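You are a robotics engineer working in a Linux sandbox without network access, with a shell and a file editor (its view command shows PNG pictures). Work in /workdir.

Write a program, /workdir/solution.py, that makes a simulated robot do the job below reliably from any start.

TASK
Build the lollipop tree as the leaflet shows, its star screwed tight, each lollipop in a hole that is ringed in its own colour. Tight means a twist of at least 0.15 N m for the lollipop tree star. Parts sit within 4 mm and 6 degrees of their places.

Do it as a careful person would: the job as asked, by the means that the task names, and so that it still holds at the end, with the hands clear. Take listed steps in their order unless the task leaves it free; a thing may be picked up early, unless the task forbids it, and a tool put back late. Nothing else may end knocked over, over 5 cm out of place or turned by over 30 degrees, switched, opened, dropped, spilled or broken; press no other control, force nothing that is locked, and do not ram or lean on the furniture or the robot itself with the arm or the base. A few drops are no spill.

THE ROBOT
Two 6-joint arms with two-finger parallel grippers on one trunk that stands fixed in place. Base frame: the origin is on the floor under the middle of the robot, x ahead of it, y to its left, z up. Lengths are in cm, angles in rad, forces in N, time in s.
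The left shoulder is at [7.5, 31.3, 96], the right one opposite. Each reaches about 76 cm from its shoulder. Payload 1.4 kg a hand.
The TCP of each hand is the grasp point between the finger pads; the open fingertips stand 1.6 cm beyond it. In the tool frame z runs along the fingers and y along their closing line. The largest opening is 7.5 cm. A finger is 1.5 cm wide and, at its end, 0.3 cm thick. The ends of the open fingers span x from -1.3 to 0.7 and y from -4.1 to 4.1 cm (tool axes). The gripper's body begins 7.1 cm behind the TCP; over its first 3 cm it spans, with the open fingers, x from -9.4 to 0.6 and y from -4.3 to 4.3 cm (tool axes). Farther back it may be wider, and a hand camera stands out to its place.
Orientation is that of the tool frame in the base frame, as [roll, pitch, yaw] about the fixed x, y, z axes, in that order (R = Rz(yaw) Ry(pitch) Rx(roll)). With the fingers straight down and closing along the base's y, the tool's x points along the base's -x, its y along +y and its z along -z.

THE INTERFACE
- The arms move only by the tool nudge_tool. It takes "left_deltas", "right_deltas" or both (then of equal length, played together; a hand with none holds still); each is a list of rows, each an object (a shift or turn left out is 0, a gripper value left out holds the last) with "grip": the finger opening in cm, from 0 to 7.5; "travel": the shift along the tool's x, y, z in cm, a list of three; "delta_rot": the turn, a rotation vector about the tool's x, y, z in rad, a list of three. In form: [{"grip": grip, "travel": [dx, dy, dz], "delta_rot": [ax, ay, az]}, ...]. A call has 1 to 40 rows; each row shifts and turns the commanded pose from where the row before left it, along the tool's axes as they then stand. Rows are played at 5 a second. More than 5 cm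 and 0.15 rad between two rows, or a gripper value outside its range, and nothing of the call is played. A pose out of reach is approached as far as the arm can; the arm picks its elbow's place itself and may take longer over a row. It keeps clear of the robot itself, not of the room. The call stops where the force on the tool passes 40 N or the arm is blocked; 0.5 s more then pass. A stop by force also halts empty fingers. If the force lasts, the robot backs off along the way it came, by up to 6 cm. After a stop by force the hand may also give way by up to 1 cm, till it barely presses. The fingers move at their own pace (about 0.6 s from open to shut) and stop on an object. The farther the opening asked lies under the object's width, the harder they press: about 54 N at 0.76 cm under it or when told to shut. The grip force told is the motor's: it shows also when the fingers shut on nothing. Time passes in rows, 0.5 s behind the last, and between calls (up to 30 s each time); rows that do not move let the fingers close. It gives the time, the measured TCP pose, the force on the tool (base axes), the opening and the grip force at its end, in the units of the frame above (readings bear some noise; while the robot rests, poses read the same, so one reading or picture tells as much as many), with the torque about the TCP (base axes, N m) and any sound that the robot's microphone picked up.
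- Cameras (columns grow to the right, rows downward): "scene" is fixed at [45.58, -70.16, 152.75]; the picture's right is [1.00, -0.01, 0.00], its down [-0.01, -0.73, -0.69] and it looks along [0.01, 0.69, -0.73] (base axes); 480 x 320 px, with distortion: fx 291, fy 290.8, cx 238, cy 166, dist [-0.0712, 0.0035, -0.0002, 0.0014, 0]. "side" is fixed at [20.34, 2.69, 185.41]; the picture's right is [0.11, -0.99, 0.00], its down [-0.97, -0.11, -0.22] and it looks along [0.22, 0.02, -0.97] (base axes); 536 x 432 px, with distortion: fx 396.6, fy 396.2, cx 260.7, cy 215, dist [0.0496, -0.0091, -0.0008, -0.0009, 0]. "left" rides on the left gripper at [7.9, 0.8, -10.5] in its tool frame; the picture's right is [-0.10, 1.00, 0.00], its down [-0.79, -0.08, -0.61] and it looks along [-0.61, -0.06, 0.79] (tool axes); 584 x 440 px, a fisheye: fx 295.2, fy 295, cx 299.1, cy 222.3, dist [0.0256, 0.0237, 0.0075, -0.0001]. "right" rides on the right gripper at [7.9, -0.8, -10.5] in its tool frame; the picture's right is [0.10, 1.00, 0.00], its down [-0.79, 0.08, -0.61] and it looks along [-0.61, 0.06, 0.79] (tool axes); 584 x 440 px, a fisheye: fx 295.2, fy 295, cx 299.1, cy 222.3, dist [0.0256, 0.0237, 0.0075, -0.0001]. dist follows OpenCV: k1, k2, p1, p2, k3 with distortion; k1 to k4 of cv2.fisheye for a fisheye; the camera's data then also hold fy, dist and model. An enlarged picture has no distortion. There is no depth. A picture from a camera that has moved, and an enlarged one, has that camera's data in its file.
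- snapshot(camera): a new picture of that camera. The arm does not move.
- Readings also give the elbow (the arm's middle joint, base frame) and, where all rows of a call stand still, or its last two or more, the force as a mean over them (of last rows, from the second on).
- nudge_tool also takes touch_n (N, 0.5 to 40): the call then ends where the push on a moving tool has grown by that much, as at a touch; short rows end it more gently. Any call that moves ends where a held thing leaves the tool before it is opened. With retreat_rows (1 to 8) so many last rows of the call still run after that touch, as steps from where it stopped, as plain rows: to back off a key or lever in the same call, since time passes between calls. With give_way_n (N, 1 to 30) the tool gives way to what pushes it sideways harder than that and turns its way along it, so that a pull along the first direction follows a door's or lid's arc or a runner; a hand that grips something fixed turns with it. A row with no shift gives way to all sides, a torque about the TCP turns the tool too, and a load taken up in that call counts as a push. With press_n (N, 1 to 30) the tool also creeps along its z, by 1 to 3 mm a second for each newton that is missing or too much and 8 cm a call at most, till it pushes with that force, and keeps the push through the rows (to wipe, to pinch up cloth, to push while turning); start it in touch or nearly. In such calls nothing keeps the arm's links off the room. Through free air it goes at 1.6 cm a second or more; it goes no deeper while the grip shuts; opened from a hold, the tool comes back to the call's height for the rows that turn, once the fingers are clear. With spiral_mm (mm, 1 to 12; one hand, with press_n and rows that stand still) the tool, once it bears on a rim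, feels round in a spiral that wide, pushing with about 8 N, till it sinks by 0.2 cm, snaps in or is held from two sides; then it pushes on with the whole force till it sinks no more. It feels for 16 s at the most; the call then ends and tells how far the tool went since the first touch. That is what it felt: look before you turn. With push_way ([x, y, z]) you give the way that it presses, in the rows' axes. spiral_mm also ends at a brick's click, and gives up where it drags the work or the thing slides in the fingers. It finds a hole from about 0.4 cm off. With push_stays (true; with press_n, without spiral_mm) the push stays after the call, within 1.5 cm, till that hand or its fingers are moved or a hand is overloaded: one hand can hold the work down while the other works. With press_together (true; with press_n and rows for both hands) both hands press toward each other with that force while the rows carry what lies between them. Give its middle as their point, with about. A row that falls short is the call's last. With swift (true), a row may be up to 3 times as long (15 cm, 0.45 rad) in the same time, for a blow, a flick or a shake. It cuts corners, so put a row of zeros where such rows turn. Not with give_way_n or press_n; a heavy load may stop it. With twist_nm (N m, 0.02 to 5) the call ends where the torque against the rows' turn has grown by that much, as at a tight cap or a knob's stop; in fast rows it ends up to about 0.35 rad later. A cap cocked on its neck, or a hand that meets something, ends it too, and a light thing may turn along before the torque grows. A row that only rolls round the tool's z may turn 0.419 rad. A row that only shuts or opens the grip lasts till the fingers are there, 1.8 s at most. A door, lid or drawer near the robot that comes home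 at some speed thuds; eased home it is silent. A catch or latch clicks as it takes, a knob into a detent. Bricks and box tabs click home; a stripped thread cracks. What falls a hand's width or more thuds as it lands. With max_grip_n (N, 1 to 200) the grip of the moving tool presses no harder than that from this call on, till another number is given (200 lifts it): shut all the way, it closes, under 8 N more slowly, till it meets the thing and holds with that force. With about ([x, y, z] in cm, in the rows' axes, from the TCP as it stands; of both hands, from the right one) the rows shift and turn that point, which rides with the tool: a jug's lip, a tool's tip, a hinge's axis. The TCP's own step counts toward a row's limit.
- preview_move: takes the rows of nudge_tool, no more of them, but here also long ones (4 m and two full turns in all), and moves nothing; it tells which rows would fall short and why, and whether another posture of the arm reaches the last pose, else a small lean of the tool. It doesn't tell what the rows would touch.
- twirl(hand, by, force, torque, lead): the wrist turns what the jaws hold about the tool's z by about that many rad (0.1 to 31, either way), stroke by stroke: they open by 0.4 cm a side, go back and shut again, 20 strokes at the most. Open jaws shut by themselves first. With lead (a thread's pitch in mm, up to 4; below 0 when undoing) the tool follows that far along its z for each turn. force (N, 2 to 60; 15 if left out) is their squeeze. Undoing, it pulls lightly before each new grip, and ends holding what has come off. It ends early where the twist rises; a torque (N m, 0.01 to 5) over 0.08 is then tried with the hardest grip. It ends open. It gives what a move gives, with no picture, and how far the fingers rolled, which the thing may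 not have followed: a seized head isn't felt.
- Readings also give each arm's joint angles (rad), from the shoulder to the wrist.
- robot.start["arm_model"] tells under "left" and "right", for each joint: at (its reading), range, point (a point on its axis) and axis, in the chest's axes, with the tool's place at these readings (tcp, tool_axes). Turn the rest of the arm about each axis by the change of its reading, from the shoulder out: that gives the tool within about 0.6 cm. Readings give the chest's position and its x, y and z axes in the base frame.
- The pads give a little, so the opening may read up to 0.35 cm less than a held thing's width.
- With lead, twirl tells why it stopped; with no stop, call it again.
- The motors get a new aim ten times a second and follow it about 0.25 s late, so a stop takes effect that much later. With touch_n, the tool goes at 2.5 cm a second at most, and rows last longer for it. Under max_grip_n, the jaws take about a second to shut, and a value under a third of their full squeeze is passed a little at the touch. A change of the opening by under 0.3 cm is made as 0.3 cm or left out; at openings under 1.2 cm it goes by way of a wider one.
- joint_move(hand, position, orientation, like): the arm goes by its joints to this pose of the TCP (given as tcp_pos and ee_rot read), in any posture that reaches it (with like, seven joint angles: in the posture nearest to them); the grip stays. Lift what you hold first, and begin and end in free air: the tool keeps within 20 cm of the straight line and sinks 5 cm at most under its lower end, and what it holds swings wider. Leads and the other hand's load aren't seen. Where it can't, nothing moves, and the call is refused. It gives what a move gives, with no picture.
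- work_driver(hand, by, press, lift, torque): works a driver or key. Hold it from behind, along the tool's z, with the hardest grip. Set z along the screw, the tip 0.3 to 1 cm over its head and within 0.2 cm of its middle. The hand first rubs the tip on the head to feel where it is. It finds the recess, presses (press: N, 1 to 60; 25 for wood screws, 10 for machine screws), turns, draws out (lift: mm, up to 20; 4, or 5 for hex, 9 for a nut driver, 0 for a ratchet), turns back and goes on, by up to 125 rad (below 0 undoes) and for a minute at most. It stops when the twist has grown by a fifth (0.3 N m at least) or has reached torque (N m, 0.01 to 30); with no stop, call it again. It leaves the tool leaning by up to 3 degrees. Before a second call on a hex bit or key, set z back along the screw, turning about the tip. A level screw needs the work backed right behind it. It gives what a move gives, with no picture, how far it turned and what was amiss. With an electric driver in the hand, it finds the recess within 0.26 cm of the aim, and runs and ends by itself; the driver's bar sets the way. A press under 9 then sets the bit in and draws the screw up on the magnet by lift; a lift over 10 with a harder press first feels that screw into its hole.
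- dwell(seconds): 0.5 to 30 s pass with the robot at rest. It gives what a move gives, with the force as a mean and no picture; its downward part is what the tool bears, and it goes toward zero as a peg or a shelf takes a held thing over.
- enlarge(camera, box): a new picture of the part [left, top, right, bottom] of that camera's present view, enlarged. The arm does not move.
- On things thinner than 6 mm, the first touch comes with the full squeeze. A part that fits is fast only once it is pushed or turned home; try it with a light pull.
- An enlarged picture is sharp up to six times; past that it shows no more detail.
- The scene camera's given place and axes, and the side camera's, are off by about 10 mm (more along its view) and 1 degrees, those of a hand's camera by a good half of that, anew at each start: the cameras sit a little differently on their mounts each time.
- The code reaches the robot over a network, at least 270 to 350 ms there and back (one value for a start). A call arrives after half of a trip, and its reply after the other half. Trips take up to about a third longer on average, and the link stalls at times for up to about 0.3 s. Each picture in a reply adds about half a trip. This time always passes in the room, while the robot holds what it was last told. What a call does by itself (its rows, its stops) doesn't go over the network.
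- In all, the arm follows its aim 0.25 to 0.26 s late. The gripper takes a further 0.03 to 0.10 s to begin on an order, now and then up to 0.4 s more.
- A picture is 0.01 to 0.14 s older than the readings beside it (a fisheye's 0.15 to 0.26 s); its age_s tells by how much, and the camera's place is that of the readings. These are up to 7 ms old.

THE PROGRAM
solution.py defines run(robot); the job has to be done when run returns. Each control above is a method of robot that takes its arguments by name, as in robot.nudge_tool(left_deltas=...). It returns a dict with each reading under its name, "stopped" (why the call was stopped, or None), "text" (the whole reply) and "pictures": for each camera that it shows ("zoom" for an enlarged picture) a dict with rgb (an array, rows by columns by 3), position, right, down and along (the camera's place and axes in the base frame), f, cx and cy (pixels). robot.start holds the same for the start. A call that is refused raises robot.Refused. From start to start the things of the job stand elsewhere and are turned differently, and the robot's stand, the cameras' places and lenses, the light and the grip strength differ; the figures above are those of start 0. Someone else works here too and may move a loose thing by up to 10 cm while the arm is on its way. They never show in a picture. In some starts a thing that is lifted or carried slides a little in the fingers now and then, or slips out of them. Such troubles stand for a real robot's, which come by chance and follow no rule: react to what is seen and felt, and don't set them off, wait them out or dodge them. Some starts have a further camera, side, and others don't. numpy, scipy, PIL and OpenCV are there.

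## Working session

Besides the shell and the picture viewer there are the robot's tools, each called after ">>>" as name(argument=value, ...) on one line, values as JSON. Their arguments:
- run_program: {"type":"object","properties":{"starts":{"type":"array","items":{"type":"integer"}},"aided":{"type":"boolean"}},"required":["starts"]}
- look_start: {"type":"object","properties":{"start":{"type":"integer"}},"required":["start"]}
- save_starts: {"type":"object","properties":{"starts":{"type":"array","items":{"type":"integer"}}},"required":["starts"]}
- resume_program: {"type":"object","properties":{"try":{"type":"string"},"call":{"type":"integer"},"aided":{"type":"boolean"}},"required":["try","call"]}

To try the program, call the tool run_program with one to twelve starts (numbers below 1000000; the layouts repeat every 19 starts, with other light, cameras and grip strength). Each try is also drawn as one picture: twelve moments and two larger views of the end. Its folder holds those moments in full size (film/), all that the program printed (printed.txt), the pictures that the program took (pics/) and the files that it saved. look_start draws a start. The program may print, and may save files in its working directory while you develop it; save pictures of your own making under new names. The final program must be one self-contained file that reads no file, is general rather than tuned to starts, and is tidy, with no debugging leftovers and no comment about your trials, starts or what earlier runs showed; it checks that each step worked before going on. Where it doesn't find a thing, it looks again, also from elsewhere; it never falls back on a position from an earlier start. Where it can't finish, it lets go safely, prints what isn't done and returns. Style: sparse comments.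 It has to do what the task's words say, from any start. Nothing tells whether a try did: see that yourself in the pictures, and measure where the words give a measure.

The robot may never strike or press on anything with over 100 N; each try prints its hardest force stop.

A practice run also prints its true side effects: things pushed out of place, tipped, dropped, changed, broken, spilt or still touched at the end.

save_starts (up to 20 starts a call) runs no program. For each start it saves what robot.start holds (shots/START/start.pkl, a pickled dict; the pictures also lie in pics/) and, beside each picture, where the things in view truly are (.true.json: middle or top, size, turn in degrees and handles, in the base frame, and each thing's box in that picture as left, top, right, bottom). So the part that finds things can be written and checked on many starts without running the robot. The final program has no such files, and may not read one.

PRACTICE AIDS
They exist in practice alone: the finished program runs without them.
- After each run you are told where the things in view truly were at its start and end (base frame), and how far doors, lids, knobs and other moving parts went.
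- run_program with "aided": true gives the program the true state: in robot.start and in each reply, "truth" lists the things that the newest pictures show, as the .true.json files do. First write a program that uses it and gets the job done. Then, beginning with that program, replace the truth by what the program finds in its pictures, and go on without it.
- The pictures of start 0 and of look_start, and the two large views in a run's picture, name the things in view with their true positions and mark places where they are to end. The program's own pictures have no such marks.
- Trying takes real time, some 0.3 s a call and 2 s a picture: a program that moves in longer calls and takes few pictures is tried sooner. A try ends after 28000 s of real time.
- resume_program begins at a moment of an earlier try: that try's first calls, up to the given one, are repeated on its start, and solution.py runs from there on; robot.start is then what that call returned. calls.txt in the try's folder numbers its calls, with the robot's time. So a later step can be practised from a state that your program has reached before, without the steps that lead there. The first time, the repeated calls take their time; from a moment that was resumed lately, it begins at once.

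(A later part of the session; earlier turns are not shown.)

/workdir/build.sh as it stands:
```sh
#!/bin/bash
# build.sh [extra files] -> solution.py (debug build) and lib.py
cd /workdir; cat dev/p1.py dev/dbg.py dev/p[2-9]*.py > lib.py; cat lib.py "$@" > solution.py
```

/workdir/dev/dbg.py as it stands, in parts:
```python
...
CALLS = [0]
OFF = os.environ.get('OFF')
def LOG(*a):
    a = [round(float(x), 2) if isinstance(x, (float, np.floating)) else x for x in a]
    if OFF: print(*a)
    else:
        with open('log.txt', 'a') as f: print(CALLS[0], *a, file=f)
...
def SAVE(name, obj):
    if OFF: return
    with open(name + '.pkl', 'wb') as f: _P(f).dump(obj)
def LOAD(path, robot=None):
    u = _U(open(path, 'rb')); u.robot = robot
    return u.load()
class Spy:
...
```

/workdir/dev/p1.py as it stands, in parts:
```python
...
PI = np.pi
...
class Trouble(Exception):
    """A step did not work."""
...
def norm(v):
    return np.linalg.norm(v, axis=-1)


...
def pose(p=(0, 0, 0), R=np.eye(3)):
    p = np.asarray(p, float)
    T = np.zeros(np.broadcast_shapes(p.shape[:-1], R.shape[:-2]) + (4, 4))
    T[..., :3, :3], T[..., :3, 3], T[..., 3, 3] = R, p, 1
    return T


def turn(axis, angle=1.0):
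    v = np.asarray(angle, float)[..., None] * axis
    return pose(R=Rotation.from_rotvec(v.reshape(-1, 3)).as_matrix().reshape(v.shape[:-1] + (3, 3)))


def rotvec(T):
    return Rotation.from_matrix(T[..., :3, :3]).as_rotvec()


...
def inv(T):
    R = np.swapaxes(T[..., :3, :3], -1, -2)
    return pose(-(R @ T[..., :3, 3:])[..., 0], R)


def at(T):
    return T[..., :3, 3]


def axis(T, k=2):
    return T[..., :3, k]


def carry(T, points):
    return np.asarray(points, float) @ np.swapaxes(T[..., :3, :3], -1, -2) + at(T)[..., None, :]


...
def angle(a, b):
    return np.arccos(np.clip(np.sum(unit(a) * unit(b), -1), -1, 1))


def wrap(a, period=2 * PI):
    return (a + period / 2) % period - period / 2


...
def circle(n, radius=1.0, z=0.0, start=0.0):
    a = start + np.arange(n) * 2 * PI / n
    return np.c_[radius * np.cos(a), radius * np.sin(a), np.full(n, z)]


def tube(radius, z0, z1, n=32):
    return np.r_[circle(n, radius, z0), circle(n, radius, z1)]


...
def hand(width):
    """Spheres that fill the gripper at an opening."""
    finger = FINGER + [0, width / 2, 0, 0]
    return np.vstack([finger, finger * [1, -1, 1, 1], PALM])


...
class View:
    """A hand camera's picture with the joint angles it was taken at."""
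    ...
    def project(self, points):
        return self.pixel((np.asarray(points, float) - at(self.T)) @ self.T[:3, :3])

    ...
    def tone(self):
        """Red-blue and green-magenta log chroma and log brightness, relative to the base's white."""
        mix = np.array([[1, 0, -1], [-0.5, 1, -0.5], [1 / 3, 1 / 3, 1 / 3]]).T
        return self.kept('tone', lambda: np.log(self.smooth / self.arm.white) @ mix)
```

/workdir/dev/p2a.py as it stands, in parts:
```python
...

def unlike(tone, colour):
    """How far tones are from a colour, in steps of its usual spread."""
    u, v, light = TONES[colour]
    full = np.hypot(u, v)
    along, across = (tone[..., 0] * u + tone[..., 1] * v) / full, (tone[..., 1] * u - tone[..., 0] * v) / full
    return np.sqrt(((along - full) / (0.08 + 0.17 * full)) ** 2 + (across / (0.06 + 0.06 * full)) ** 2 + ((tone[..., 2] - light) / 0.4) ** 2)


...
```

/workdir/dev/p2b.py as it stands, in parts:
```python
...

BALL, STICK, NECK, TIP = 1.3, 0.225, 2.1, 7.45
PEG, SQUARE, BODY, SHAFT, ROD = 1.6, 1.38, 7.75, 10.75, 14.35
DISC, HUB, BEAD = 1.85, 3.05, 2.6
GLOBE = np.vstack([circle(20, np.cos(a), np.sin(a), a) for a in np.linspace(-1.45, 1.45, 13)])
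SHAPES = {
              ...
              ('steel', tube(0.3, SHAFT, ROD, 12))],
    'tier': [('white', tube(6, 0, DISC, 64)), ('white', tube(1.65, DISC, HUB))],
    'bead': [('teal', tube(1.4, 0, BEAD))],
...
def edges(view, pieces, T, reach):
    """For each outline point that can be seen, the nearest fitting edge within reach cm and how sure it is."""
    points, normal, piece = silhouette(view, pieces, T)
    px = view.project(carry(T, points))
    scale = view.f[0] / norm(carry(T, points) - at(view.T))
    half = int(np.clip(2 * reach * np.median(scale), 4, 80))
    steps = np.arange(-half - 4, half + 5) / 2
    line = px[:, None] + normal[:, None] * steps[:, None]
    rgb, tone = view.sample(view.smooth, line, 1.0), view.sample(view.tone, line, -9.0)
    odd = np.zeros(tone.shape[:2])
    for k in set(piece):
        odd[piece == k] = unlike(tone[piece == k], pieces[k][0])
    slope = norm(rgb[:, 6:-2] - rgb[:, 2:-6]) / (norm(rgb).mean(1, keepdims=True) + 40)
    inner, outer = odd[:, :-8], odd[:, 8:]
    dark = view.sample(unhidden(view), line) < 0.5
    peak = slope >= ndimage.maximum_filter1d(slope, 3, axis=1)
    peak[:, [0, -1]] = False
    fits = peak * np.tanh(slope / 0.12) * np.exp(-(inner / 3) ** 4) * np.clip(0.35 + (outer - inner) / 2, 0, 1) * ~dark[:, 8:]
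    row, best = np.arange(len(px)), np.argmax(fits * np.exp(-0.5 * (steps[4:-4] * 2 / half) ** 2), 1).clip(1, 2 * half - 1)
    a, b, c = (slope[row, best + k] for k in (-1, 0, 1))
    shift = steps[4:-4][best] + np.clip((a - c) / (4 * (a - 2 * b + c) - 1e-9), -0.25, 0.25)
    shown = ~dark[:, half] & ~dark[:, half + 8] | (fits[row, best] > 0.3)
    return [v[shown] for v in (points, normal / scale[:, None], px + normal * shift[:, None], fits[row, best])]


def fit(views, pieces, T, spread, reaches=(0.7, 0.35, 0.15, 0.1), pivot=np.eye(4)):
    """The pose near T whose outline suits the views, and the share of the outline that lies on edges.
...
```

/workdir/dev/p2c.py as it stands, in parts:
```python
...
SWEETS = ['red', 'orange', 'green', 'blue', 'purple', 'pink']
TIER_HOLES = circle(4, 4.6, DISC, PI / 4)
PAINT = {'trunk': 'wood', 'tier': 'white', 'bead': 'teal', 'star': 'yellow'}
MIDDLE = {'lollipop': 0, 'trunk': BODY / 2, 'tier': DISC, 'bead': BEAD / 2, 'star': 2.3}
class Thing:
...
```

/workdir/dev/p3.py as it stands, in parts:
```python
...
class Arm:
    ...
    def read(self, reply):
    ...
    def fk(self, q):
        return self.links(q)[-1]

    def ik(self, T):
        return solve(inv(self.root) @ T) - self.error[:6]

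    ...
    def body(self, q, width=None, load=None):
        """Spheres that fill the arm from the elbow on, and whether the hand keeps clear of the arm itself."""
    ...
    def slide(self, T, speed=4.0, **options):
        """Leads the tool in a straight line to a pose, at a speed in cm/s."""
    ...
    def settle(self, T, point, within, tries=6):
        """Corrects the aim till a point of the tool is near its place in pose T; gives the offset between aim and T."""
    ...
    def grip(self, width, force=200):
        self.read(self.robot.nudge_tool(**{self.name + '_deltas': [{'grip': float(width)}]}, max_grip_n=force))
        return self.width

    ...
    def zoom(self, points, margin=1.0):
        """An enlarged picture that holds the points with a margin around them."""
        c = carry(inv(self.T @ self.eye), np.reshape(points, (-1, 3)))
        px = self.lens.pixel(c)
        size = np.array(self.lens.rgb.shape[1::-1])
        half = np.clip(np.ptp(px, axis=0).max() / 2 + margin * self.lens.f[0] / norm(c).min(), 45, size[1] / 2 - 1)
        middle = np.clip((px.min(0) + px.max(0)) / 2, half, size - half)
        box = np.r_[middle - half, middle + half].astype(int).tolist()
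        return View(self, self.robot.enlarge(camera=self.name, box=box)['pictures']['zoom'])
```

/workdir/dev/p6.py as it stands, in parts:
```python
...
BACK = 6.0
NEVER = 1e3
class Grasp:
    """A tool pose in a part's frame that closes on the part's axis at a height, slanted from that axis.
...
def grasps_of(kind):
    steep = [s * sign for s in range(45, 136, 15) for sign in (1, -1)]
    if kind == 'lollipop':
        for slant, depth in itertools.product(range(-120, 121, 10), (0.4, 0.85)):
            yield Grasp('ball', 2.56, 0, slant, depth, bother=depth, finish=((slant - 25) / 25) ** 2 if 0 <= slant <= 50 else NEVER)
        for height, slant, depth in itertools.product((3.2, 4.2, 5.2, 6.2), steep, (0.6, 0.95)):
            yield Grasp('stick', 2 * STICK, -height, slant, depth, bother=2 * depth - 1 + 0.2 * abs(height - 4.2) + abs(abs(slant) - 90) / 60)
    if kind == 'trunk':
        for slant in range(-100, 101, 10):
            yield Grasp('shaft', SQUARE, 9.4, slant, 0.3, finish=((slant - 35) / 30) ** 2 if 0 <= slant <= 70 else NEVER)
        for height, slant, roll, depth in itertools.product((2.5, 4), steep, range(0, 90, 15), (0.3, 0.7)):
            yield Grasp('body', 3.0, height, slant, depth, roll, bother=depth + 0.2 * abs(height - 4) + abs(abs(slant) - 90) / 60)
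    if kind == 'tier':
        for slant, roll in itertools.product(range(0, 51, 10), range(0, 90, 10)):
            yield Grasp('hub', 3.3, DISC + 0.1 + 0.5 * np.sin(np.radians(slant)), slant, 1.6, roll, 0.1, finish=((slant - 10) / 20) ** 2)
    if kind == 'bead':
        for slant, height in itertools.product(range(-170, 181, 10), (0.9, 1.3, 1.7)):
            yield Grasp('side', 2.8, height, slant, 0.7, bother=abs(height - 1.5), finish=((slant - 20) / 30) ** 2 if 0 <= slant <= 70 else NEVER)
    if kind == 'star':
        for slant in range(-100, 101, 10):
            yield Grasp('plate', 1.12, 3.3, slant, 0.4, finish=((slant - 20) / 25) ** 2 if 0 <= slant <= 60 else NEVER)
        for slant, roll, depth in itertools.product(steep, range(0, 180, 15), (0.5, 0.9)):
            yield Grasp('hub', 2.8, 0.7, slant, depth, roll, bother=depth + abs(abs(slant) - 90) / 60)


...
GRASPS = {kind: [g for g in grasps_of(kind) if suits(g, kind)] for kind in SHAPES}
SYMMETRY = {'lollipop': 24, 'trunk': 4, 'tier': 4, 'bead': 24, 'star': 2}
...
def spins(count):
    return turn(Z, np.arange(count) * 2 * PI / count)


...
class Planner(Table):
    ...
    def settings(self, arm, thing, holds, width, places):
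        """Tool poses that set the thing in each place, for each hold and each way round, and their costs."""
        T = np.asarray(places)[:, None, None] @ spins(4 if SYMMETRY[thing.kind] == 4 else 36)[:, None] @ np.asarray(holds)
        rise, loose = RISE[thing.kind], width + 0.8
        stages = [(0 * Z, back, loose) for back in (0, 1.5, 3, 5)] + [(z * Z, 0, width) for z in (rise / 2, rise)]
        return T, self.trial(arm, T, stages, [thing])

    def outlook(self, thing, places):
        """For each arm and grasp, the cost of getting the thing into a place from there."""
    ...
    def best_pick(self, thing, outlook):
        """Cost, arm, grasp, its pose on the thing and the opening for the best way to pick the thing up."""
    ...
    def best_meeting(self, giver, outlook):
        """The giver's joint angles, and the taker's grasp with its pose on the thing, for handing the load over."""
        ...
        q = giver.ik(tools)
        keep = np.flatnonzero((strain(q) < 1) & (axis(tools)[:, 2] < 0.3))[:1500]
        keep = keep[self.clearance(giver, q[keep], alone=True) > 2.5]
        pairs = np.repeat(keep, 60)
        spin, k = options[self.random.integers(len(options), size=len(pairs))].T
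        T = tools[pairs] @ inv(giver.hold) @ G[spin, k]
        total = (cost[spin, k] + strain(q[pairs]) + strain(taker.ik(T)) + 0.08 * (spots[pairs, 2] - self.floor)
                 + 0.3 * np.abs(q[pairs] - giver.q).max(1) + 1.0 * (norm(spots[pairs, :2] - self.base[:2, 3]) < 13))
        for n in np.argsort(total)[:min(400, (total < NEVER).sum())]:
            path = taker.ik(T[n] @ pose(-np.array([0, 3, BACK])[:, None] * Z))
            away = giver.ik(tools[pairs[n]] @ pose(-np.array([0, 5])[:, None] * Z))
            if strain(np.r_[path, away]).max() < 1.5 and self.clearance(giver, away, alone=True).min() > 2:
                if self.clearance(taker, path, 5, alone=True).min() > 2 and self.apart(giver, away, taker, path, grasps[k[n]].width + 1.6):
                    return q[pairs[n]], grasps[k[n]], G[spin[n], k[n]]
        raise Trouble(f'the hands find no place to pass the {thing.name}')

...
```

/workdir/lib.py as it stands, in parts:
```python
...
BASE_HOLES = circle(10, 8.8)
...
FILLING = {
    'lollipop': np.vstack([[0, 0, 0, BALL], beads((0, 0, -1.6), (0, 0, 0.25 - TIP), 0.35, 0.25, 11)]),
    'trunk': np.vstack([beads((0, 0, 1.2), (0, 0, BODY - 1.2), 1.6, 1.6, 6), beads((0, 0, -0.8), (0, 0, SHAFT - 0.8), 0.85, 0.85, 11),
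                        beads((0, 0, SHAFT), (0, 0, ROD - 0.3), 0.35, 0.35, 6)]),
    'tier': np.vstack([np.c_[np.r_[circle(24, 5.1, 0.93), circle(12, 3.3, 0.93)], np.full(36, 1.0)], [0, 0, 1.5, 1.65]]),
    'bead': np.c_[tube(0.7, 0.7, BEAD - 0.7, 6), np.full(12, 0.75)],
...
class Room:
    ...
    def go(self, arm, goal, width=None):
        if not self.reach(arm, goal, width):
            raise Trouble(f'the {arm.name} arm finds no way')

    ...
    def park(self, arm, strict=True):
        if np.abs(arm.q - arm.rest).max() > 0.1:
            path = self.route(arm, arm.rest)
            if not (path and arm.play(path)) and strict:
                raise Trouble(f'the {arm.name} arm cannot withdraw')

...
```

```bash
cd /workdir; python - <<'E'
s=open('dev/p2b.py').read()
s=s.replace("""BALL, STICK, NECK, TIP""","""def ring_pieces(holes, colours):
    return [(colour, hole + circle(32, 1.05)) for hole, colour in zip(holes, colours)]


BALL, STICK, NECK, TIP""")
s=s.replace("GLOBE = np","TIER_HOLES = circle(4, 4.6, DISC, PI / 4)\nGLOBE = np")
s=s.replace("""[('white', tube(6, 0, DISC, 64)), ('white', tube(1.65, DISC, HUB))]""","""ring_pieces(TIER_HOLES, ['pink'] * 4)""")
open('dev/p2b.py','w').write(s)
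s=open('dev/p2c.py').read()
s=s.replace("TIER_HOLES = circle(4, 4.6, DISC, PI / 4)\n","")
open('dev/p2c.py','w').write(s)
s=open('dev/p6.py').read()
a=s.index("        for slant, depth in itertools.product(range(-120, 121, 10), (0.4, 0.85)):");b=s.index("        for height, slant, depth in itertools.product((3.2")
s=s[:a]+"""        upright = itertools.product(range(-10, 41, 10), (-40, -30, -15, 15, 30, 40), [0.9])
        lying = itertools.product((60, 80, 100), (-30, 30), [0.85])
        for slant, skew, depth in [*itertools.product(range(-120, 121, 10), [0], (0.5, 0.85)), *upright, *lying]:
            finish = ((slant - 12) / 30) ** 2 + (skew / 50) ** 2 + (slant < 0) if -10 <= slant <= 50 else NEVER
            yield Grasp('ball', 2.56, 0, slant, depth, across=-0.2, skew=skew, bother=depth, finish=finish)
"""+s[b:]
s=s.replace("spins(4 if SYMMETRY[thing.kind] == 4 else 36)","spins(4 if SYMMETRY[thing.kind] == 4 else 48)")
open('dev/p6.py','w').write(s)
s=open('dev/p3.py').read()
s=s.replace("""        return View(self, self.robot.enlarge(camera=self.name, box=box)['pictures']['zoom'])""","""        reply = self.robot.enlarge(camera=self.name, box=box)
        return View(self, reply['pictures']['zoom'])""")
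open('dev/p3.py','w').write(s)
E
cat > dev/p7.py <<'E'


# ---------------------------------------------------------------- handling

SQUEEZE = {'lollipop': 35, 'trunk': 200, 'tier': 200, 'bead': 35, 'star': 35}
ENTRY = {'lollipop': -TIP, 'trunk': -PEG, 'tier': 0, 'bead': 0, 'star': 0}


class Hands(Planner):
    def sight(self, arm, thing, more=np.zeros((0, 3)), margin=2.2):
        view = arm.zoom(np.r_[carry(thing.T, FILLING[thing.kind][:, :3]), more], margin)
        other = self.other(arm)
        view.others = other.body(other.q)[0]
        return view

    def spot(self, arm, thing, views, doubt=1.0):
        """Corrects a thing's pose from a new picture, which joins the views; False if it isn't there."""
        views.append(self.sight(arm, thing))
        spread = doubt * np.array([0.25, 0.25, 0.25, 0.06, 0.06, 0.1 if SYMMETRY[thing.kind] < 5 else 1e-3])
        T, quality = fit(views, thing.pieces, thing.T, spread, pivot=pose(MIDDLE[thing.kind] * Z))
        LOG('   spot', thing.name, at(T) - at(thing.T), np.degrees(rotvec(T @ inv(thing.T))), 'q', quality); SHOT(views[-1], 'spot', (thing.pieces, T))  #D
        if quality > 0.4:
            thing.T = T
        return quality > 0.4

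    def check_hold(self, arm, view=None):
        """Measures how the load sits in the hand."""
        thing = arm.load
        view = view or self.sight(arm, thing)
        expected = view.tool @ inv(arm.hold)
        T, quality = fit([view], thing.pieces, expected, [0.2, 0.1, 0.2, 0.08, 0.15, 0.08], pivot=arm.hold @ pose(arm.grasp.point))
        LOG('   hold', thing.name, at(inv(view.tool) @ T), axis(inv(view.tool) @ T), 'moved', at(inv(view.tool) @ T) - at(inv(arm.hold)), np.degrees(angle(axis(T), axis(expected))), 'q', quality); SHOT(view, 'hold', (thing.pieces, T))  #D
        if quality < 0.4:
            raise Trouble(f'the {thing.name} is not in the hand')
        arm.hold = inv(T) @ view.tool
        thing.T = arm.T @ inv(arm.hold)

    def take(self, arm, thing, grasp, G, opening, views):
        """Closes the hand, which stands back from the grasp, on the thing."""
        bias = pose(at(arm.fk(arm.aim)) - at(arm.T))
        arm.slide(bias @ thing.T @ G @ pose(-2.5 * Z), 6, width=max(opening, 4))
        if not self.spot(arm, thing, views, 0.5):
            return False
        bias = arm.settle(thing.T @ G @ pose(-2.5 * Z), grasp.point, 0.15, 3)
        arm.grip(opening)
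        arm.slide(bias @ thing.T @ G, 3)
        arm.settle(thing.T @ G, grasp.point, 0.12, 2)
        LOG('   take', arm.name, grasp.zone, 'off', at(inv(thing.T @ G) @ arm.T), np.degrees(rotvec(inv(thing.T @ G) @ arm.T)))  #D
        width = arm.grip(0, SQUEEZE[thing.kind])
        LOG('   width', width, grasp.width, arm.robot.last[arm.name + '_finger_force'])  #D
        if not -0.45 < width - grasp.width < 0.3:
            arm.grip(opening)
            arm.slide(arm.fk(arm.aim) @ pose(-BACK * Z))
            return False
        hold = inv(thing.T) @ arm.T
        if thing.holder:
            thing.holder.load = None
        thing.holder, arm.load, arm.grasp, arm.hold = arm, thing, grasp, hold
        return True

    def let_go(self, arm, spare, back=5.0):
        if arm.load:
            arm.load.holder, arm.load = None, None
        arm.grip(max(arm.width + spare, 1.3))
        arm.slide(arm.fk(arm.aim) @ pose(-back * Z), 5)

    def pick(self, thing, outlook):
        cost, arm, grasp, G, opening = self.best_pick(thing, outlook)
        LOG('pick', thing.name, cost, arm.name, grasp.zone, at(thing.T), 'axis in tool', axis(inv(G)), opening)  #D
        self.park(self.other(arm))
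        self.go(arm, arm.ik(thing.T @ G @ pose(-BACK * Z)), 5.0)
        views = []
        if not (self.spot(arm, thing, views) and self.take(arm, thing, grasp, G, opening, views)):
            raise Trouble(f'the {thing.name} was missed')
        arm.slide(pose(4 * Z) @ arm.fk(arm.aim), 4)
        self.check_hold(arm)

    def hand_over(self, giver, outlook):
        thing, taker = giver.load, self.other(giver)
        self.park(taker)
        q, grasp, G = self.best_meeting(giver, outlook)
        LOG('hand over', thing.name, 'to', taker.name, grasp.zone, 'axis in tool', axis(inv(G)), at(giver.fk(q)))  #D
        self.go(giver, q)
        self.go(taker, taker.ik(thing.T @ G @ pose(-BACK * Z)), 5.0)
        views = []
        if not (self.spot(taker, thing, views) and self.take(taker, thing, grasp, G, grasp.width + 1.6, views)):
            raise Trouble(f'the {thing.name} was missed')
        self.let_go(giver, 1.2)
        self.check_hold(taker)
        self.park(giver)

    def best_setting(self, arm, places):
        """Cost, number of the place and tool pose for setting the load down as it is held."""
        T, cost = self.settings(arm, arm.load, [arm.hold], arm.width, places)
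        cost = cost[..., 0] + 0.1 * np.nan_to_num(np.abs(arm.ik(T[:, :, 0]) - arm.q).max(-1))
        place, spin = np.unravel_index(np.argmin(cost), cost.shape)
        return cost[place, spin], place, T[place, spin, 0]

    @staticmethod
    def squared(thing, place):
        """The place, turned about its axis to lie nearest to the thing."""
        M = inv(place) @ thing.T
        yaw = np.arctan2(M[1, 0] - M[0, 1], M[0, 0] + M[1, 1])
        return place @ turn(Z, yaw - wrap(yaw, PI / 2) * (SYMMETRY[thing.kind] == 4))

    def insert(self, arm, support, rings, hole, depth):
        thing = arm.load
        place = lambda S, height: self.squared(thing, S @ pose(hole + (height - ENTRY[thing.kind]) * Z))
        tip = lambda: carry(inv(S @ pose(hole)) @ thing.T, [ENTRY[thing.kind] * Z])[0]
        S = support
        for attempt in range(4):
            bias = pose(at(arm.fk(arm.aim)) - at(arm.T))
            arm.slide(bias @ place(S, 1.0) @ arm.hold)
            near = np.array([p.mean(0) for _, p in rings])
            view = self.sight(arm, thing, carry(S, near[norm(near - hole) < 7]), 1.5)
            self.check_hold(arm, view)
            S, quality = fit([view], rings, support, [0.25, 0.25, 0.12, 0.008, 0.008, 0.015], pivot=pose(hole))
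            LOG('   support', carry(S, [hole])[0] - carry(support, [hole])[0], 'q', quality); SHOT(view, 'sup', (rings, S), (thing.pieces, thing.T))  #D
            point = carry(inv(arm.hold), [ENTRY[thing.kind] * Z])[0]
            arm.slide(bias @ place(S, 0.4) @ arm.hold, 2)
            bias = arm.settle(place(S, 0.4) @ arm.hold, point, 0.07)
            LOG('   above', tip(), arm.force)  #D
            arm.slide(bias @ place(S, -0.7) @ arm.hold, 1.5)
            LOG('   down', tip(), arm.force)  #D
            if tip()[2] < -0.45:
                for z in (-1.5, -2.2, -2.8):
                    arm.slide(bias @ place(S, z) @ arm.hold, 2)
                    LOG('   deeper', z, tip(), arm.force)  #D
                self.check_hold(arm)
                LOG('   seen', tip())  #D
                self.let_go(arm, 0.8)
                self.spot(arm, thing, [])
                LOG('   left', tip(), axis(thing.T))  #D
                return True
        return False
E
cat >> dev/dbg.py <<'E'
SHOTS = [0]
def SHOT(v, tag, *shapes):
    if OFF: return
    im = v.rgb.copy()
    for pieces, T in shapes:
        p, n, px, w = edges(v, pieces, T, .1)
        for a, b in zip(v.project(carry(T, p)), w):
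            cv2.circle(im, tuple(int(round(c)) for c in a), 1, (0, 255, 0) if b > .25 else (255, 0, 0), -1)
    cv2.putText(im, f'{CALLS[0]} {tag}', (5, 30), 0, 1, (255, 255, 0), 2)
    os.makedirs('dbg', exist_ok=True); cv2.imwrite(f'dbg/{CALLS[0]:04d}_{tag}.jpg', im[..., ::-1])
def REVIVE(path, robot, cls):
    robot = Spy(robot); t, *rest = LOAD(path, robot); t.__class__ = cls
    for a in t.arms: a.robot = robot; a.read(robot.start)
    for x in t.things: x.pieces = Thing(x.kind, x.T, x.colour if x.kind == 'lollipop' else None).pieces
    return t
E
cat > dev/e5.py <<'E'
def run(robot):
    s=int(os.getcwd().split('start')[-1])
    t=REVIVE(f'/workdir/st/{s}.pkl',robot,Hands);rings=ring_pieces(BASE_HOLES,t.ring_colours);used=[]
    todo=[x for x in t.things if x.kind=='lollipop' and x.colour!='pink']
    todo=[x for x in todo if axis(x.T)[2]>.9][:2]+[x for x in todo if axis(x.T)[2]<.9][::2][:3]
    for x in todo:
        h=[k for k in range(10) if t.ring_colours[k]==x.colour and k not in used][0];used.append(h)
        P=[t.base@pose(BASE_HOLES[h]+(TIP-2)*Z)];o=t.outlook(x,P)
        try:
            t.pick(x,o)
            for k in range(3):
                c,_,T=t.best_setting(x.holder,P);LOG('setting',c,o[x.holder].min())
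                if c<6 and x.holder.grasp.finish<NEVER:break
                t.hand_over(x.holder,o)
            a=x.holder;t.go(a,a.ik(pose(3.2*Z)@T));LOG('inserted',t.insert(a,t.base,rings,BASE_HOLES[h],2),a.robot.clock)
        except Trouble as e: LOG('TROUBLE',e);break
E
./build.sh dev/e5.py; for r in runs/014* runs/015* runs/016*; do echo $r $(tail -1 $r/calls.txt | cut -c1-60); done
```

```text
runs/014_start0 78 167.8 s nudge_tool
runs/014_start10 76 162.1 s nudge_tool
runs/014_start14 80 166.8 s nudge_tool
runs/014_start17 76 153.4 s nudge_tool
runs/015_start1 76 154.1 s nudge_tool
runs/015_start11 59 128.9 s nudge_tool
runs/015_start13 76 144.6 s nudge_tool
runs/015_start15 76 154.6 s nudge_tool
runs/015_start2 76 150.2 s nudge_tool
runs/015_start3 76 153.7 s nudge_tool
runs/015_start4 76 153.2 s nudge_tool
runs/015_start5 78 163.9 s nudge_tool
runs/015_start6 76 153.7 s nudge_tool
runs/015_start7 78 159.3 s nudge_tool
runs/015_start8 78 154.5 s nudge_tool
runs/015_start9 76 154.7 s nudge_tool
runs/016_start16 78 153.1 s nudge_tool
runs/016_start18 76 147.5 s nudge_tool
```

>>> resume_program(try="015_start4", call=76)

```text
start 4: the program ran to its end; ended at 176 s after 14 calls; force stops 0; side effects: wk lolly is still touched; picture: runs/018_start4/film.png
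truly, at the start (base frame, cm): lollipop tree trunk middle [38.0, 20.0, 83.0], turned -90.0 degrees; lollipop tree upper tier middle [36.7, 30.1, 76.4], turned 99.0 degrees; lollipop tree bead middle [38.0, -16.0, 76.2], turned -90.0 degrees; red ball lollipop middle [70.7, 32.7, 74.9], turned 162.0 degrees; orange ball lollipop middle [56.6, -22.4, 79.3], turned -90.0 degrees; green ball lollipop middle [49.4, -28.6, 79.3], turned -90.0 degrees; blue ball lollipop middle [60.5, 43.4, 75.3], turned 99.0 degrees; purple ball lollipop middle [54.7, -39.7, 76.2], turned -109.0 degrees; red ball lollipop middle [61.2, 24.0, 75.3], turned 131.0 degrees; orange ball lollipop middle [41.6, 43.4, 75.3], turned -160.0 degrees; green ball lollipop middle [60.8, -39.1, 76.2], turned -118.0 degrees; blue ball lollipop middle [56.6, 26.4, 79.3], turned -90.0 degrees; purple ball lollipop middle [47.5, 40.8, 76.2], turned 49.0 degrees; pink ball lollipop middle [49.6, -16.5, 79.3], turned -90.0 degrees; pink ball lollipop middle [53.9, 44.7, 76.2], turned -24.0 degrees; pink ball lollipop middle [56.4, -16.4, 79.3], turned -90.0 degrees
truly, at the end (base frame, cm): lollipop tree trunk middle [38.0, 20.0, 83.0], turned -90.0 degrees; lollipop tree upper tier middle [36.7, 30.1, 76.4], turned 99.0 degrees; lollipop tree bead middle [38.0, -16.0, 76.2], turned -90.0 degrees; red ball lollipop middle [70.7, 32.7, 74.9], turned 162.0 degrees; orange ball lollipop middle [41.4, 7.3, 82.5], turned -55.0 degrees; green ball lollipop middle [49.4, -28.6, 79.3], turned -90.0 degrees; blue ball lollipop middle [60.5, 43.4, 75.3], turned 99.0 degrees; purple ball lollipop middle [54.7, -39.7, 76.2], turned -109.0 degrees; red ball lollipop middle [61.2, 24.0, 75.3], turned 131.0 degrees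; orange ball lollipop middle [41.6, 43.4, 75.3], turned -160.0 degrees; green ball lollipop middle [60.8, -39.1, 76.2], turned -118.0 degrees; blue ball lollipop middle [56.6, 26.4, 79.3], turned -90.0 degrees; purple ball lollipop middle [47.5, 40.8, 76.2], turned 49.0 degrees; pink ball lollipop middle [49.6, -16.5, 79.3], turned -90.0 degrees; pink ball lollipop middle [53.9, 44.7, 76.2], turned -24.0 degrees; pink ball lollipop middle [56.4, -16.4, 79.3], turned -90.0 degrees
```

```bash
cd /workdir; cat runs/018_start4/log.txt; ls runs/018_start4/dbg
cat > sh.py <<'E'
import sys,glob,cv2,numpy as np
# sh.py run from to [size] [cols]
r=glob.glob(f'runs/{sys.argv[1]}*')[0];a,b=int(sys.argv[2]),int(sys.argv[3]);n=int(sys.argv[4]) if len(sys.argv)>4 else 400;c=int(sys.argv[5]) if len(sys.argv)>5 else 4
I=[cv2.resize(cv2.imread(f),(n,n),interpolation=cv2.INTER_AREA) for f in sorted(glob.glob(r+'/dbg/*')) if a<=int(f.split('/')[-1][:4])<=b]
c=min(c,len(I));I+=[I[0]*0]*(-len(I)%c);cv2.imwrite('a.png',np.vstack([np.hstack(I[k:k+c]) for k in range(0,len(I),c)]))
E
python sh.py 018 0 100
```

```text
0 pick orange lollipop 1.19 right ball [ 57.92 -21.83  82.74] axis in tool [-0.34  0.   -0.94] 4.16
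2    spot orange lollipop [0.03 0.   0.1 ] [1.34 0.31 0.03] q 0.67
4    spot orange lollipop [ 0.   -0.01  0.03] [ 0.14 -0.04  0.  ] q 0.68
8    take right ball off [-0.15  0.11 -0.01] [ 0.17 -0.22 -0.26]
9    width 2.48 2.56 30.6
11    hold orange lollipop [-0.04 -0.08  0.47] [-0.36  0.01 -0.93] moved [0.08 0.04 0.08] 0.97 q 0.62
11 setting 0.1 0.13
14    hold orange lollipop [-0.01 -0.06  0.5 ] [-0.36  0.01 -0.93] moved [0.03 0.02 0.03] 0.42 q 0.38
14 TROUBLE the orange lollipop is not in the hand
0002_spot.jpg
0004_spot.jpg
0011_hold.jpg
0014_hold.jpg
```

View /workdir/a.png

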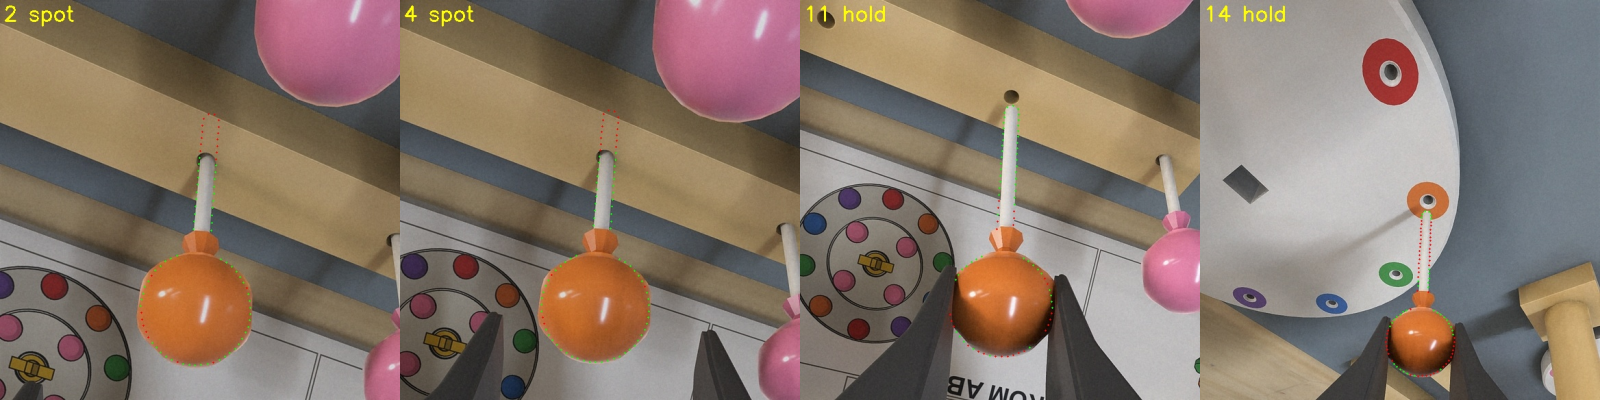

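```bash
cd /workdir; python - <<'E'
s=open('dev/p2a.py').read()
s=s.replace('''def unlike(tone, colour):
    """How far tones are from a colour, in steps of its usual spread."""''','''def unlike(tone, colour, shade=0.0):
    """How far tones are from a colour, in steps of its usual spread; strong colours may lie in shade."""''')
s=s.replace("""    return np.sqrt(((along - full) / (0.08 + 0.17 * full)) ** 2 + (across / (0.06 + 0.06 * full)) ** 2 + ((tone[..., 2] - light) / 0.4) ** 2)
""","""    slack = 1 + shade * min(full, 1) * np.clip(light - tone[..., 2], 0, 1.5)
    return np.sqrt(((along - full) / (0.08 + 0.17 * full)) ** 2 + (across / (0.06 + 0.06 * full)) ** 2 + ((tone[..., 2] - light) / 0.4) ** 2) / slack
""")
open('dev/p2a.py','w').write(s)
s=open('dev/p2b.py').read()
s=s.replace("unlike(tone[piece == k], pieces[k][0])","unlike(tone[piece == k], pieces[k][0], 1.0)")
open('dev/p2b.py','w').write(s)
s=open('dev/p7.py').read()
s=s.replace("if quality < 0.4:","if quality < 0.25:").replace("place(S, 1.0)","place(S, 0.9)")
open('dev/p7.py','w').write(s)
s=open('dev/dbg.py').read()
s=s.replace("    im = v.rgb.copy()\n","    im = v.rgb.copy(); os.makedirs('dbg', exist_ok=True)\n    if KEEP: SAVE(f'dbg/{CALLS[0]:04d}_{tag}', (v, shapes))\n").replace("SHOTS = [0]","KEEP = 1")
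open('dev/dbg.py','w').write(s)
E
sed -i "s#/dbg/\*')#/dbg/*.jpg')#" sh.py; ./build.sh dev/e5.py
```

```text
(no output)
```

>>> resume_program(try="015_start4", call=76)

```text
start 4: the program ran to its end; ended at 266 s after 79 calls; force stops 0; side effects: wk lolly is still touched; picture: runs/019_start4/film.png
truly, at the start (base frame, cm): lollipop tree trunk middle [38.0, 20.0, 83.0], turned -90.0 degrees; lollipop tree upper tier middle [36.7, 30.1, 76.4], turned 99.0 degrees; lollipop tree bead middle [38.0, -16.0, 76.2], turned -90.0 degrees; red ball lollipop middle [70.7, 32.7, 74.9], turned 162.0 degrees; orange ball lollipop middle [56.6, -22.4, 79.3], turned -90.0 degrees; green ball lollipop middle [49.4, -28.6, 79.3], turned -90.0 degrees; blue ball lollipop middle [60.5, 43.4, 75.3], turned 99.0 degrees; purple ball lollipop middle [54.7, -39.7, 76.2], turned -109.0 degrees; red ball lollipop middle [61.2, 24.0, 75.3], turned 131.0 degrees; orange ball lollipop middle [41.6, 43.4, 75.3], turned -160.0 degrees; green ball lollipop middle [60.8, -39.1, 76.2], turned -118.0 degrees; blue ball lollipop middle [56.6, 26.4, 79.3], turned -90.0 degrees; purple ball lollipop middle [47.5, 40.8, 76.2], turned 49.0 degrees; pink ball lollipop middle [49.6, -16.5, 79.3], turned -90.0 degrees; pink ball lollipop middle [53.9, 44.7, 76.2], turned -24.0 degrees; pink ball lollipop middle [56.4, -16.4, 79.3], turned -90.0 degrees
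truly, at the end (base frame, cm): lollipop tree trunk middle [38.0, 20.0, 83.0], turned -90.0 degrees; lollipop tree upper tier middle [36.7, 30.1, 76.4], turned 99.0 degrees; lollipop tree bead middle [38.0, -16.0, 76.2], turned -90.0 degrees; red ball lollipop middle [70.7, 32.7, 74.9], turned 162.0 degrees; orange ball lollipop middle [41.3, 7.7, 80.0], turned -57.0 degrees; green ball lollipop middle [46.0, 10.6, 80.0], turned 11.0 degrees; blue ball lollipop middle [60.5, 43.4, 75.3], turned 99.0 degrees; purple ball lollipop middle [54.7, -39.7, 76.2], turned -109.0 degrees; red ball lollipop middle [61.1, 24.0, 78.2], turned 132.0 degrees; orange ball lollipop middle [41.6, 43.4, 75.3], turned -160.0 degrees; green ball lollipop middle [60.8, -39.1, 76.2], turned -118.0 degrees; blue ball lollipop middle [56.3, 26.3, 79.3], turned -94.0 degrees; purple ball lollipop middle [47.5, 40.8, 76.2], turned 49.0 degrees; pink ball lollipop middle [49.6, -16.5, 79.3], turned -90.0 degrees; pink ball lollipop middle [53.9, 44.7, 76.2], turned -24.0 degrees; pink ball lollipop middle [56.4, -16.4, 79.3], turned -90.0 degrees
```

```bash
cd /workdir; cat runs/019_start4/log.txt
```

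```text
0 pick orange lollipop 1.19 right ball [ 57.92 -21.83  82.74] axis in tool [-0.34  0.   -0.94] 4.16
2    spot orange lollipop [ 0.02 -0.01  0.1 ] [1.28 0.29 0.03] q 0.64
4    spot orange lollipop [ 0.02 -0.08 -0.01] [-0.3  -0.06 -0.01] q 0.55
9    take right ball off [ 0.04  0.01 -0.06] [-0.11  0.16 -0.11]
10    width 2.48 2.56 30.5
12    hold orange lollipop [-0.18 -0.    0.5 ] [-0.35 -0.01 -0.94] moved [ 0.01 -0.    0.  ] 1.07 q 0.74
12 setting 0.1 0.13
15    hold orange lollipop [-0.16 -0.02  0.51] [-0.35 -0.01 -0.94] moved [ 0.02 -0.01  0.01] 0.29 q 0.52
15    support [-0.02  0.16  0.07] q 0.96
22    above [-0.03  0.06  0.59] [-1.7 -1.4 -0.8]
23    down [0.12 0.22 0.22] [3.3 3.6 3.6]
25    hold orange lollipop [-0.15 -0.03  0.52] [-0.35 -0.01 -0.94] moved [ 0.01 -0.01  0.01] 0.26 q 0.61
25    support [-0.05  0.13  0.08] q 0.96
32    above [-0.17 -0.2   0.42] [ 2.2  2.5 -0.4]
33    down [-0.1  -0.15 -0.54] [3.  3.6 1.5]
34    deeper -1.5 [-0.12 -0.17 -1.17] [-0.4  1.4  0.7]
35    deeper -2.2 [-0.   -0.06 -1.35] [6.7 7.7 2.4]
36    deeper -2.8 [-0.02 -0.08 -1.41] [1.4 1.  6.4]
37    hold orange lollipop [-0.18 -0.03  0.51] [-0.24 -0.02 -0.97] moved [-0.03  0.   -0.  ] 7.02 q 0.58
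37    seen [ 0.53  0.68 -1.34]
40    spot orange lollipop [-0.1   0.19  0.18] [-1.12 -0.29 -0.12] q 0.64
40    left [ 0.47  0.73 -1.17] [-0.08 -0.09  0.99]
40 inserted True 205.5
40 pick green lollipop 1.49 right ball [ 50.78 -28.37  82.67] axis in tool [-0.5   0.   -0.87] 4.16
42    spot green lollipop [0.12 0.05 0.02] [ 0.05 -0.29 -0.01] q 0.54
44    spot green lollipop [-0.01  0.01 -0.  ] [-0.04  0.07  0.  ] q 0.58
49    take right ball off [0.07 0.03 0.04] [-0.26 -0.3   0.05]
50    width 2.62 2.56 31.9
52    hold green lollipop [-0.18 -0.01  0.51] [-0.48  0.02 -0.88] moved [ 0.1  -0.02  0.09] 1.57 q 0.81
52 setting 0.2 0.42
55    hold green lollipop [-0.21 -0.01  0.46] [-0.45  0.02 -0.89] moved [-0.02 -0.   -0.05] 2.18 q 0.66
55    support [0.11 0.16 0.1 ] q 0.72
61    above [-0.    0.02  0.41] [ 3.9  5.7 -0.3]
62    down [ 0.16  0.14 -0.5 ] [ 7.2  7.  -0.2]
63    deeper -1.5 [ 0.15  0.11 -1.28] [2.6 3.6 0.1]
64    deeper -2.2 [ 0.21  0.16 -1.53] [-1.  -0.3  1.1]
65    deeper -2.8 [ 0.24  0.13 -1.57] [-1.3 -1.5  2.8]
66    hold green lollipop [-0.21 -0.02  0.44] [-0.45  0.05 -0.89] moved [-0.   -0.   -0.03] 2.01 q 0.4
66    seen [ 0.36 -0.11 -1.54]
69    spot green lollipop [0.03 0.12 0.19] [1.4  0.88 0.03] q 0.5
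69    left [ 0.27  0.2  -1.35] [-0.02 -0.    1.  ]
69 inserted True 247.7
69 pick red lollipop 15.25 left ball [64.23 26.6  75.59] axis in tool [-0.94  0.    0.34] 3.36
72    spot red lollipop [0.08 0.06 0.08] [ 0.31 -0.38 -0.33] q 0.77
74    spot red lollipop [-0.02  0.01 -0.01] [ 0.13 -0.15  0.08] q 0.74
76    take left ball off [0.02 0.02 0.1 ] [ 0.06 -0.17 -0.19]
77    width 2.48 2.56 31.0
79    hold red lollipop [-0.13  0.05  0.7 ] [-0.94  0.01  0.33] moved [-0.05 -0.1   0.08] 1.28 q 0.8
79 setting 1000.02 0.41
79 TROUBLE the hands find no place to pass the red lollipop
```

```bash
cd /workdir; export OMP_NUM_THREADS=1 OPENBLAS_NUM_THREADS=1; python sh.py 019 15 70 400 4; python - <<'E'
import re
s=open('dev/p6.py').read()
s=s.replace("""        for n in np.argsort(total)[:min(400""","""        LOG('   meeting', len(options), cost.min(), len(keep), (total < NEVER).sum(), total.min()) if OFF == '2' else 0  #D
        for n in np.argsort(total)[:min(400""")
open('dev/p6.py','w').write(s)
E
./build.sh
cat > t1.py <<'E'
exec(open('tl.py').read());OFF='2'
t,tr=LOAD('st/4.pkl');t.__class__=Hands
x=[x for x in t.things if x.colour=='red'][0];a=t.arms[0]
P=[t.base@pose(BASE_HOLES[0]+(TIP-1.5)*Z)];o=t.outlook(x,P)
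for G,g in [(g.G,g) for g in GRASPS['lollipop']][::14]:
    a.load,a.hold,a.grasp,x.holder,a.width=x,G,g,a,g.width;t0=time.time()
    try: q,g2,G2=t.best_meeting(a,o);r=(g2.zone,axis(inv(G2)),at(inv(G2)),at(a.fk(q)))
    except Trouble as e:r=e
    print(g.zone,axis(inv(G)),at(inv(G)),'->',r,round(time.time()-t0,1))
E
python t1.py
```

```text
   meeting 74 2.24 1055 1331 3.99
ball [0.87 0.   0.5 ] [-0.2 -0.   0.5] -> ('ball', array([-0.43, -0.5 , -0.75]), array([-0.2,  0. ,  0.9]), array([ 41.76, -18.1 ,  85.1 ])) 0.5
   meeting 20 4.53 1045 5645 5.95
ball [ 0.77  0.   -0.64] [-0.2 -0.   0.5] -> the hands find no place to pass the red lollipop 2.3
ball [-0.34  0.   -0.94] [-0.2 -0.   0.5] -> the red lollipop cannot be handed over 0.4
   meeting 18 4.81 1089 4465 6.1
ball [-1.  0.  0.] [-0.2 -0.   0.5] -> the hands find no place to pass the red lollipop 2.2
ball [-0.   -0.64 -0.77] [-0.2 -0.   0.9] -> the red lollipop cannot be handed over 0.3
ball [-0.33 -0.26 -0.91] [-0.2 -0.   0.9] -> the red lollipop cannot be handed over 0.4
ball [-0.56  0.5  -0.66] [-0.2 -0.   0.9] -> the red lollipop cannot be handed over 0.4
   meeting 112 3.62 1123 4831 5.2
stick [-1.  0.  0.] [-3.5 -0.   0.6] -> ('ball', array([-0.64,  0.  , -0.77]), array([-0.2 , -0.  ,  0.85]), array([44.74, 22.69, 90.17])) 0.5
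   meeting 290 1.86 1060 2198 3.58
stick [0.71 0.   0.71] [ 1.96 -0.    2.86] -> ('ball', array([-0.64,  0.  , -0.77]), array([-0.2, -0. ,  0.5]), array([47.79, 20.69, 88.77])) 0.3
   meeting 439 1.79 1081 5241 3.06
stick [-0.97  0.    0.26] [-4.36 -0.    1.69] -> ('ball', array([-0.3 ,  0.5 , -0.81]), array([-0.2,  0. ,  0.9]), array([52.81, 17.74, 84.11])) 0.5
   meeting 304 1.53 1083 5814 2.69
stick [ 0.87  0.   -0.5 ] [ 4.2 -0.  -2. ] -> ('ball', array([-0.15,  0.5 , -0.85]), array([-0.2,  0. ,  0.9]), array([52.06, 22.7 , 84.38])) 0.5
   meeting 762 1.53 1048 5103 2.87
stick [-0.87  0.    0.5 ] [-4.8 -0.   3.2] -> ('ball', array([-0.15, -0.5 , -0.85]), array([-0.2, -0. ,  0.9]), array([39.02, -8.27, 86.06])) 0.4
   meeting 270 2.07 1119 7435 3.21
stick [-0.97  0.   -0.26] [-6.29 -0.   -0.65] -> ('ball', array([-0.3 ,  0.5 , -0.81]), array([-0.2,  0. ,  0.9]), array([ 41.7 , -10.59,  83.59])) 0.6
   meeting 768 1.5 950 2920 2.65
stick [0.87 0.   0.5 ] [ 5.07 -0.    4.05] -> ('ball', array([-0.3 , -0.5 , -0.81]), array([-0.2,  0. ,  0.9]), array([43.61, 25.33, 87.73])) 0.4
```

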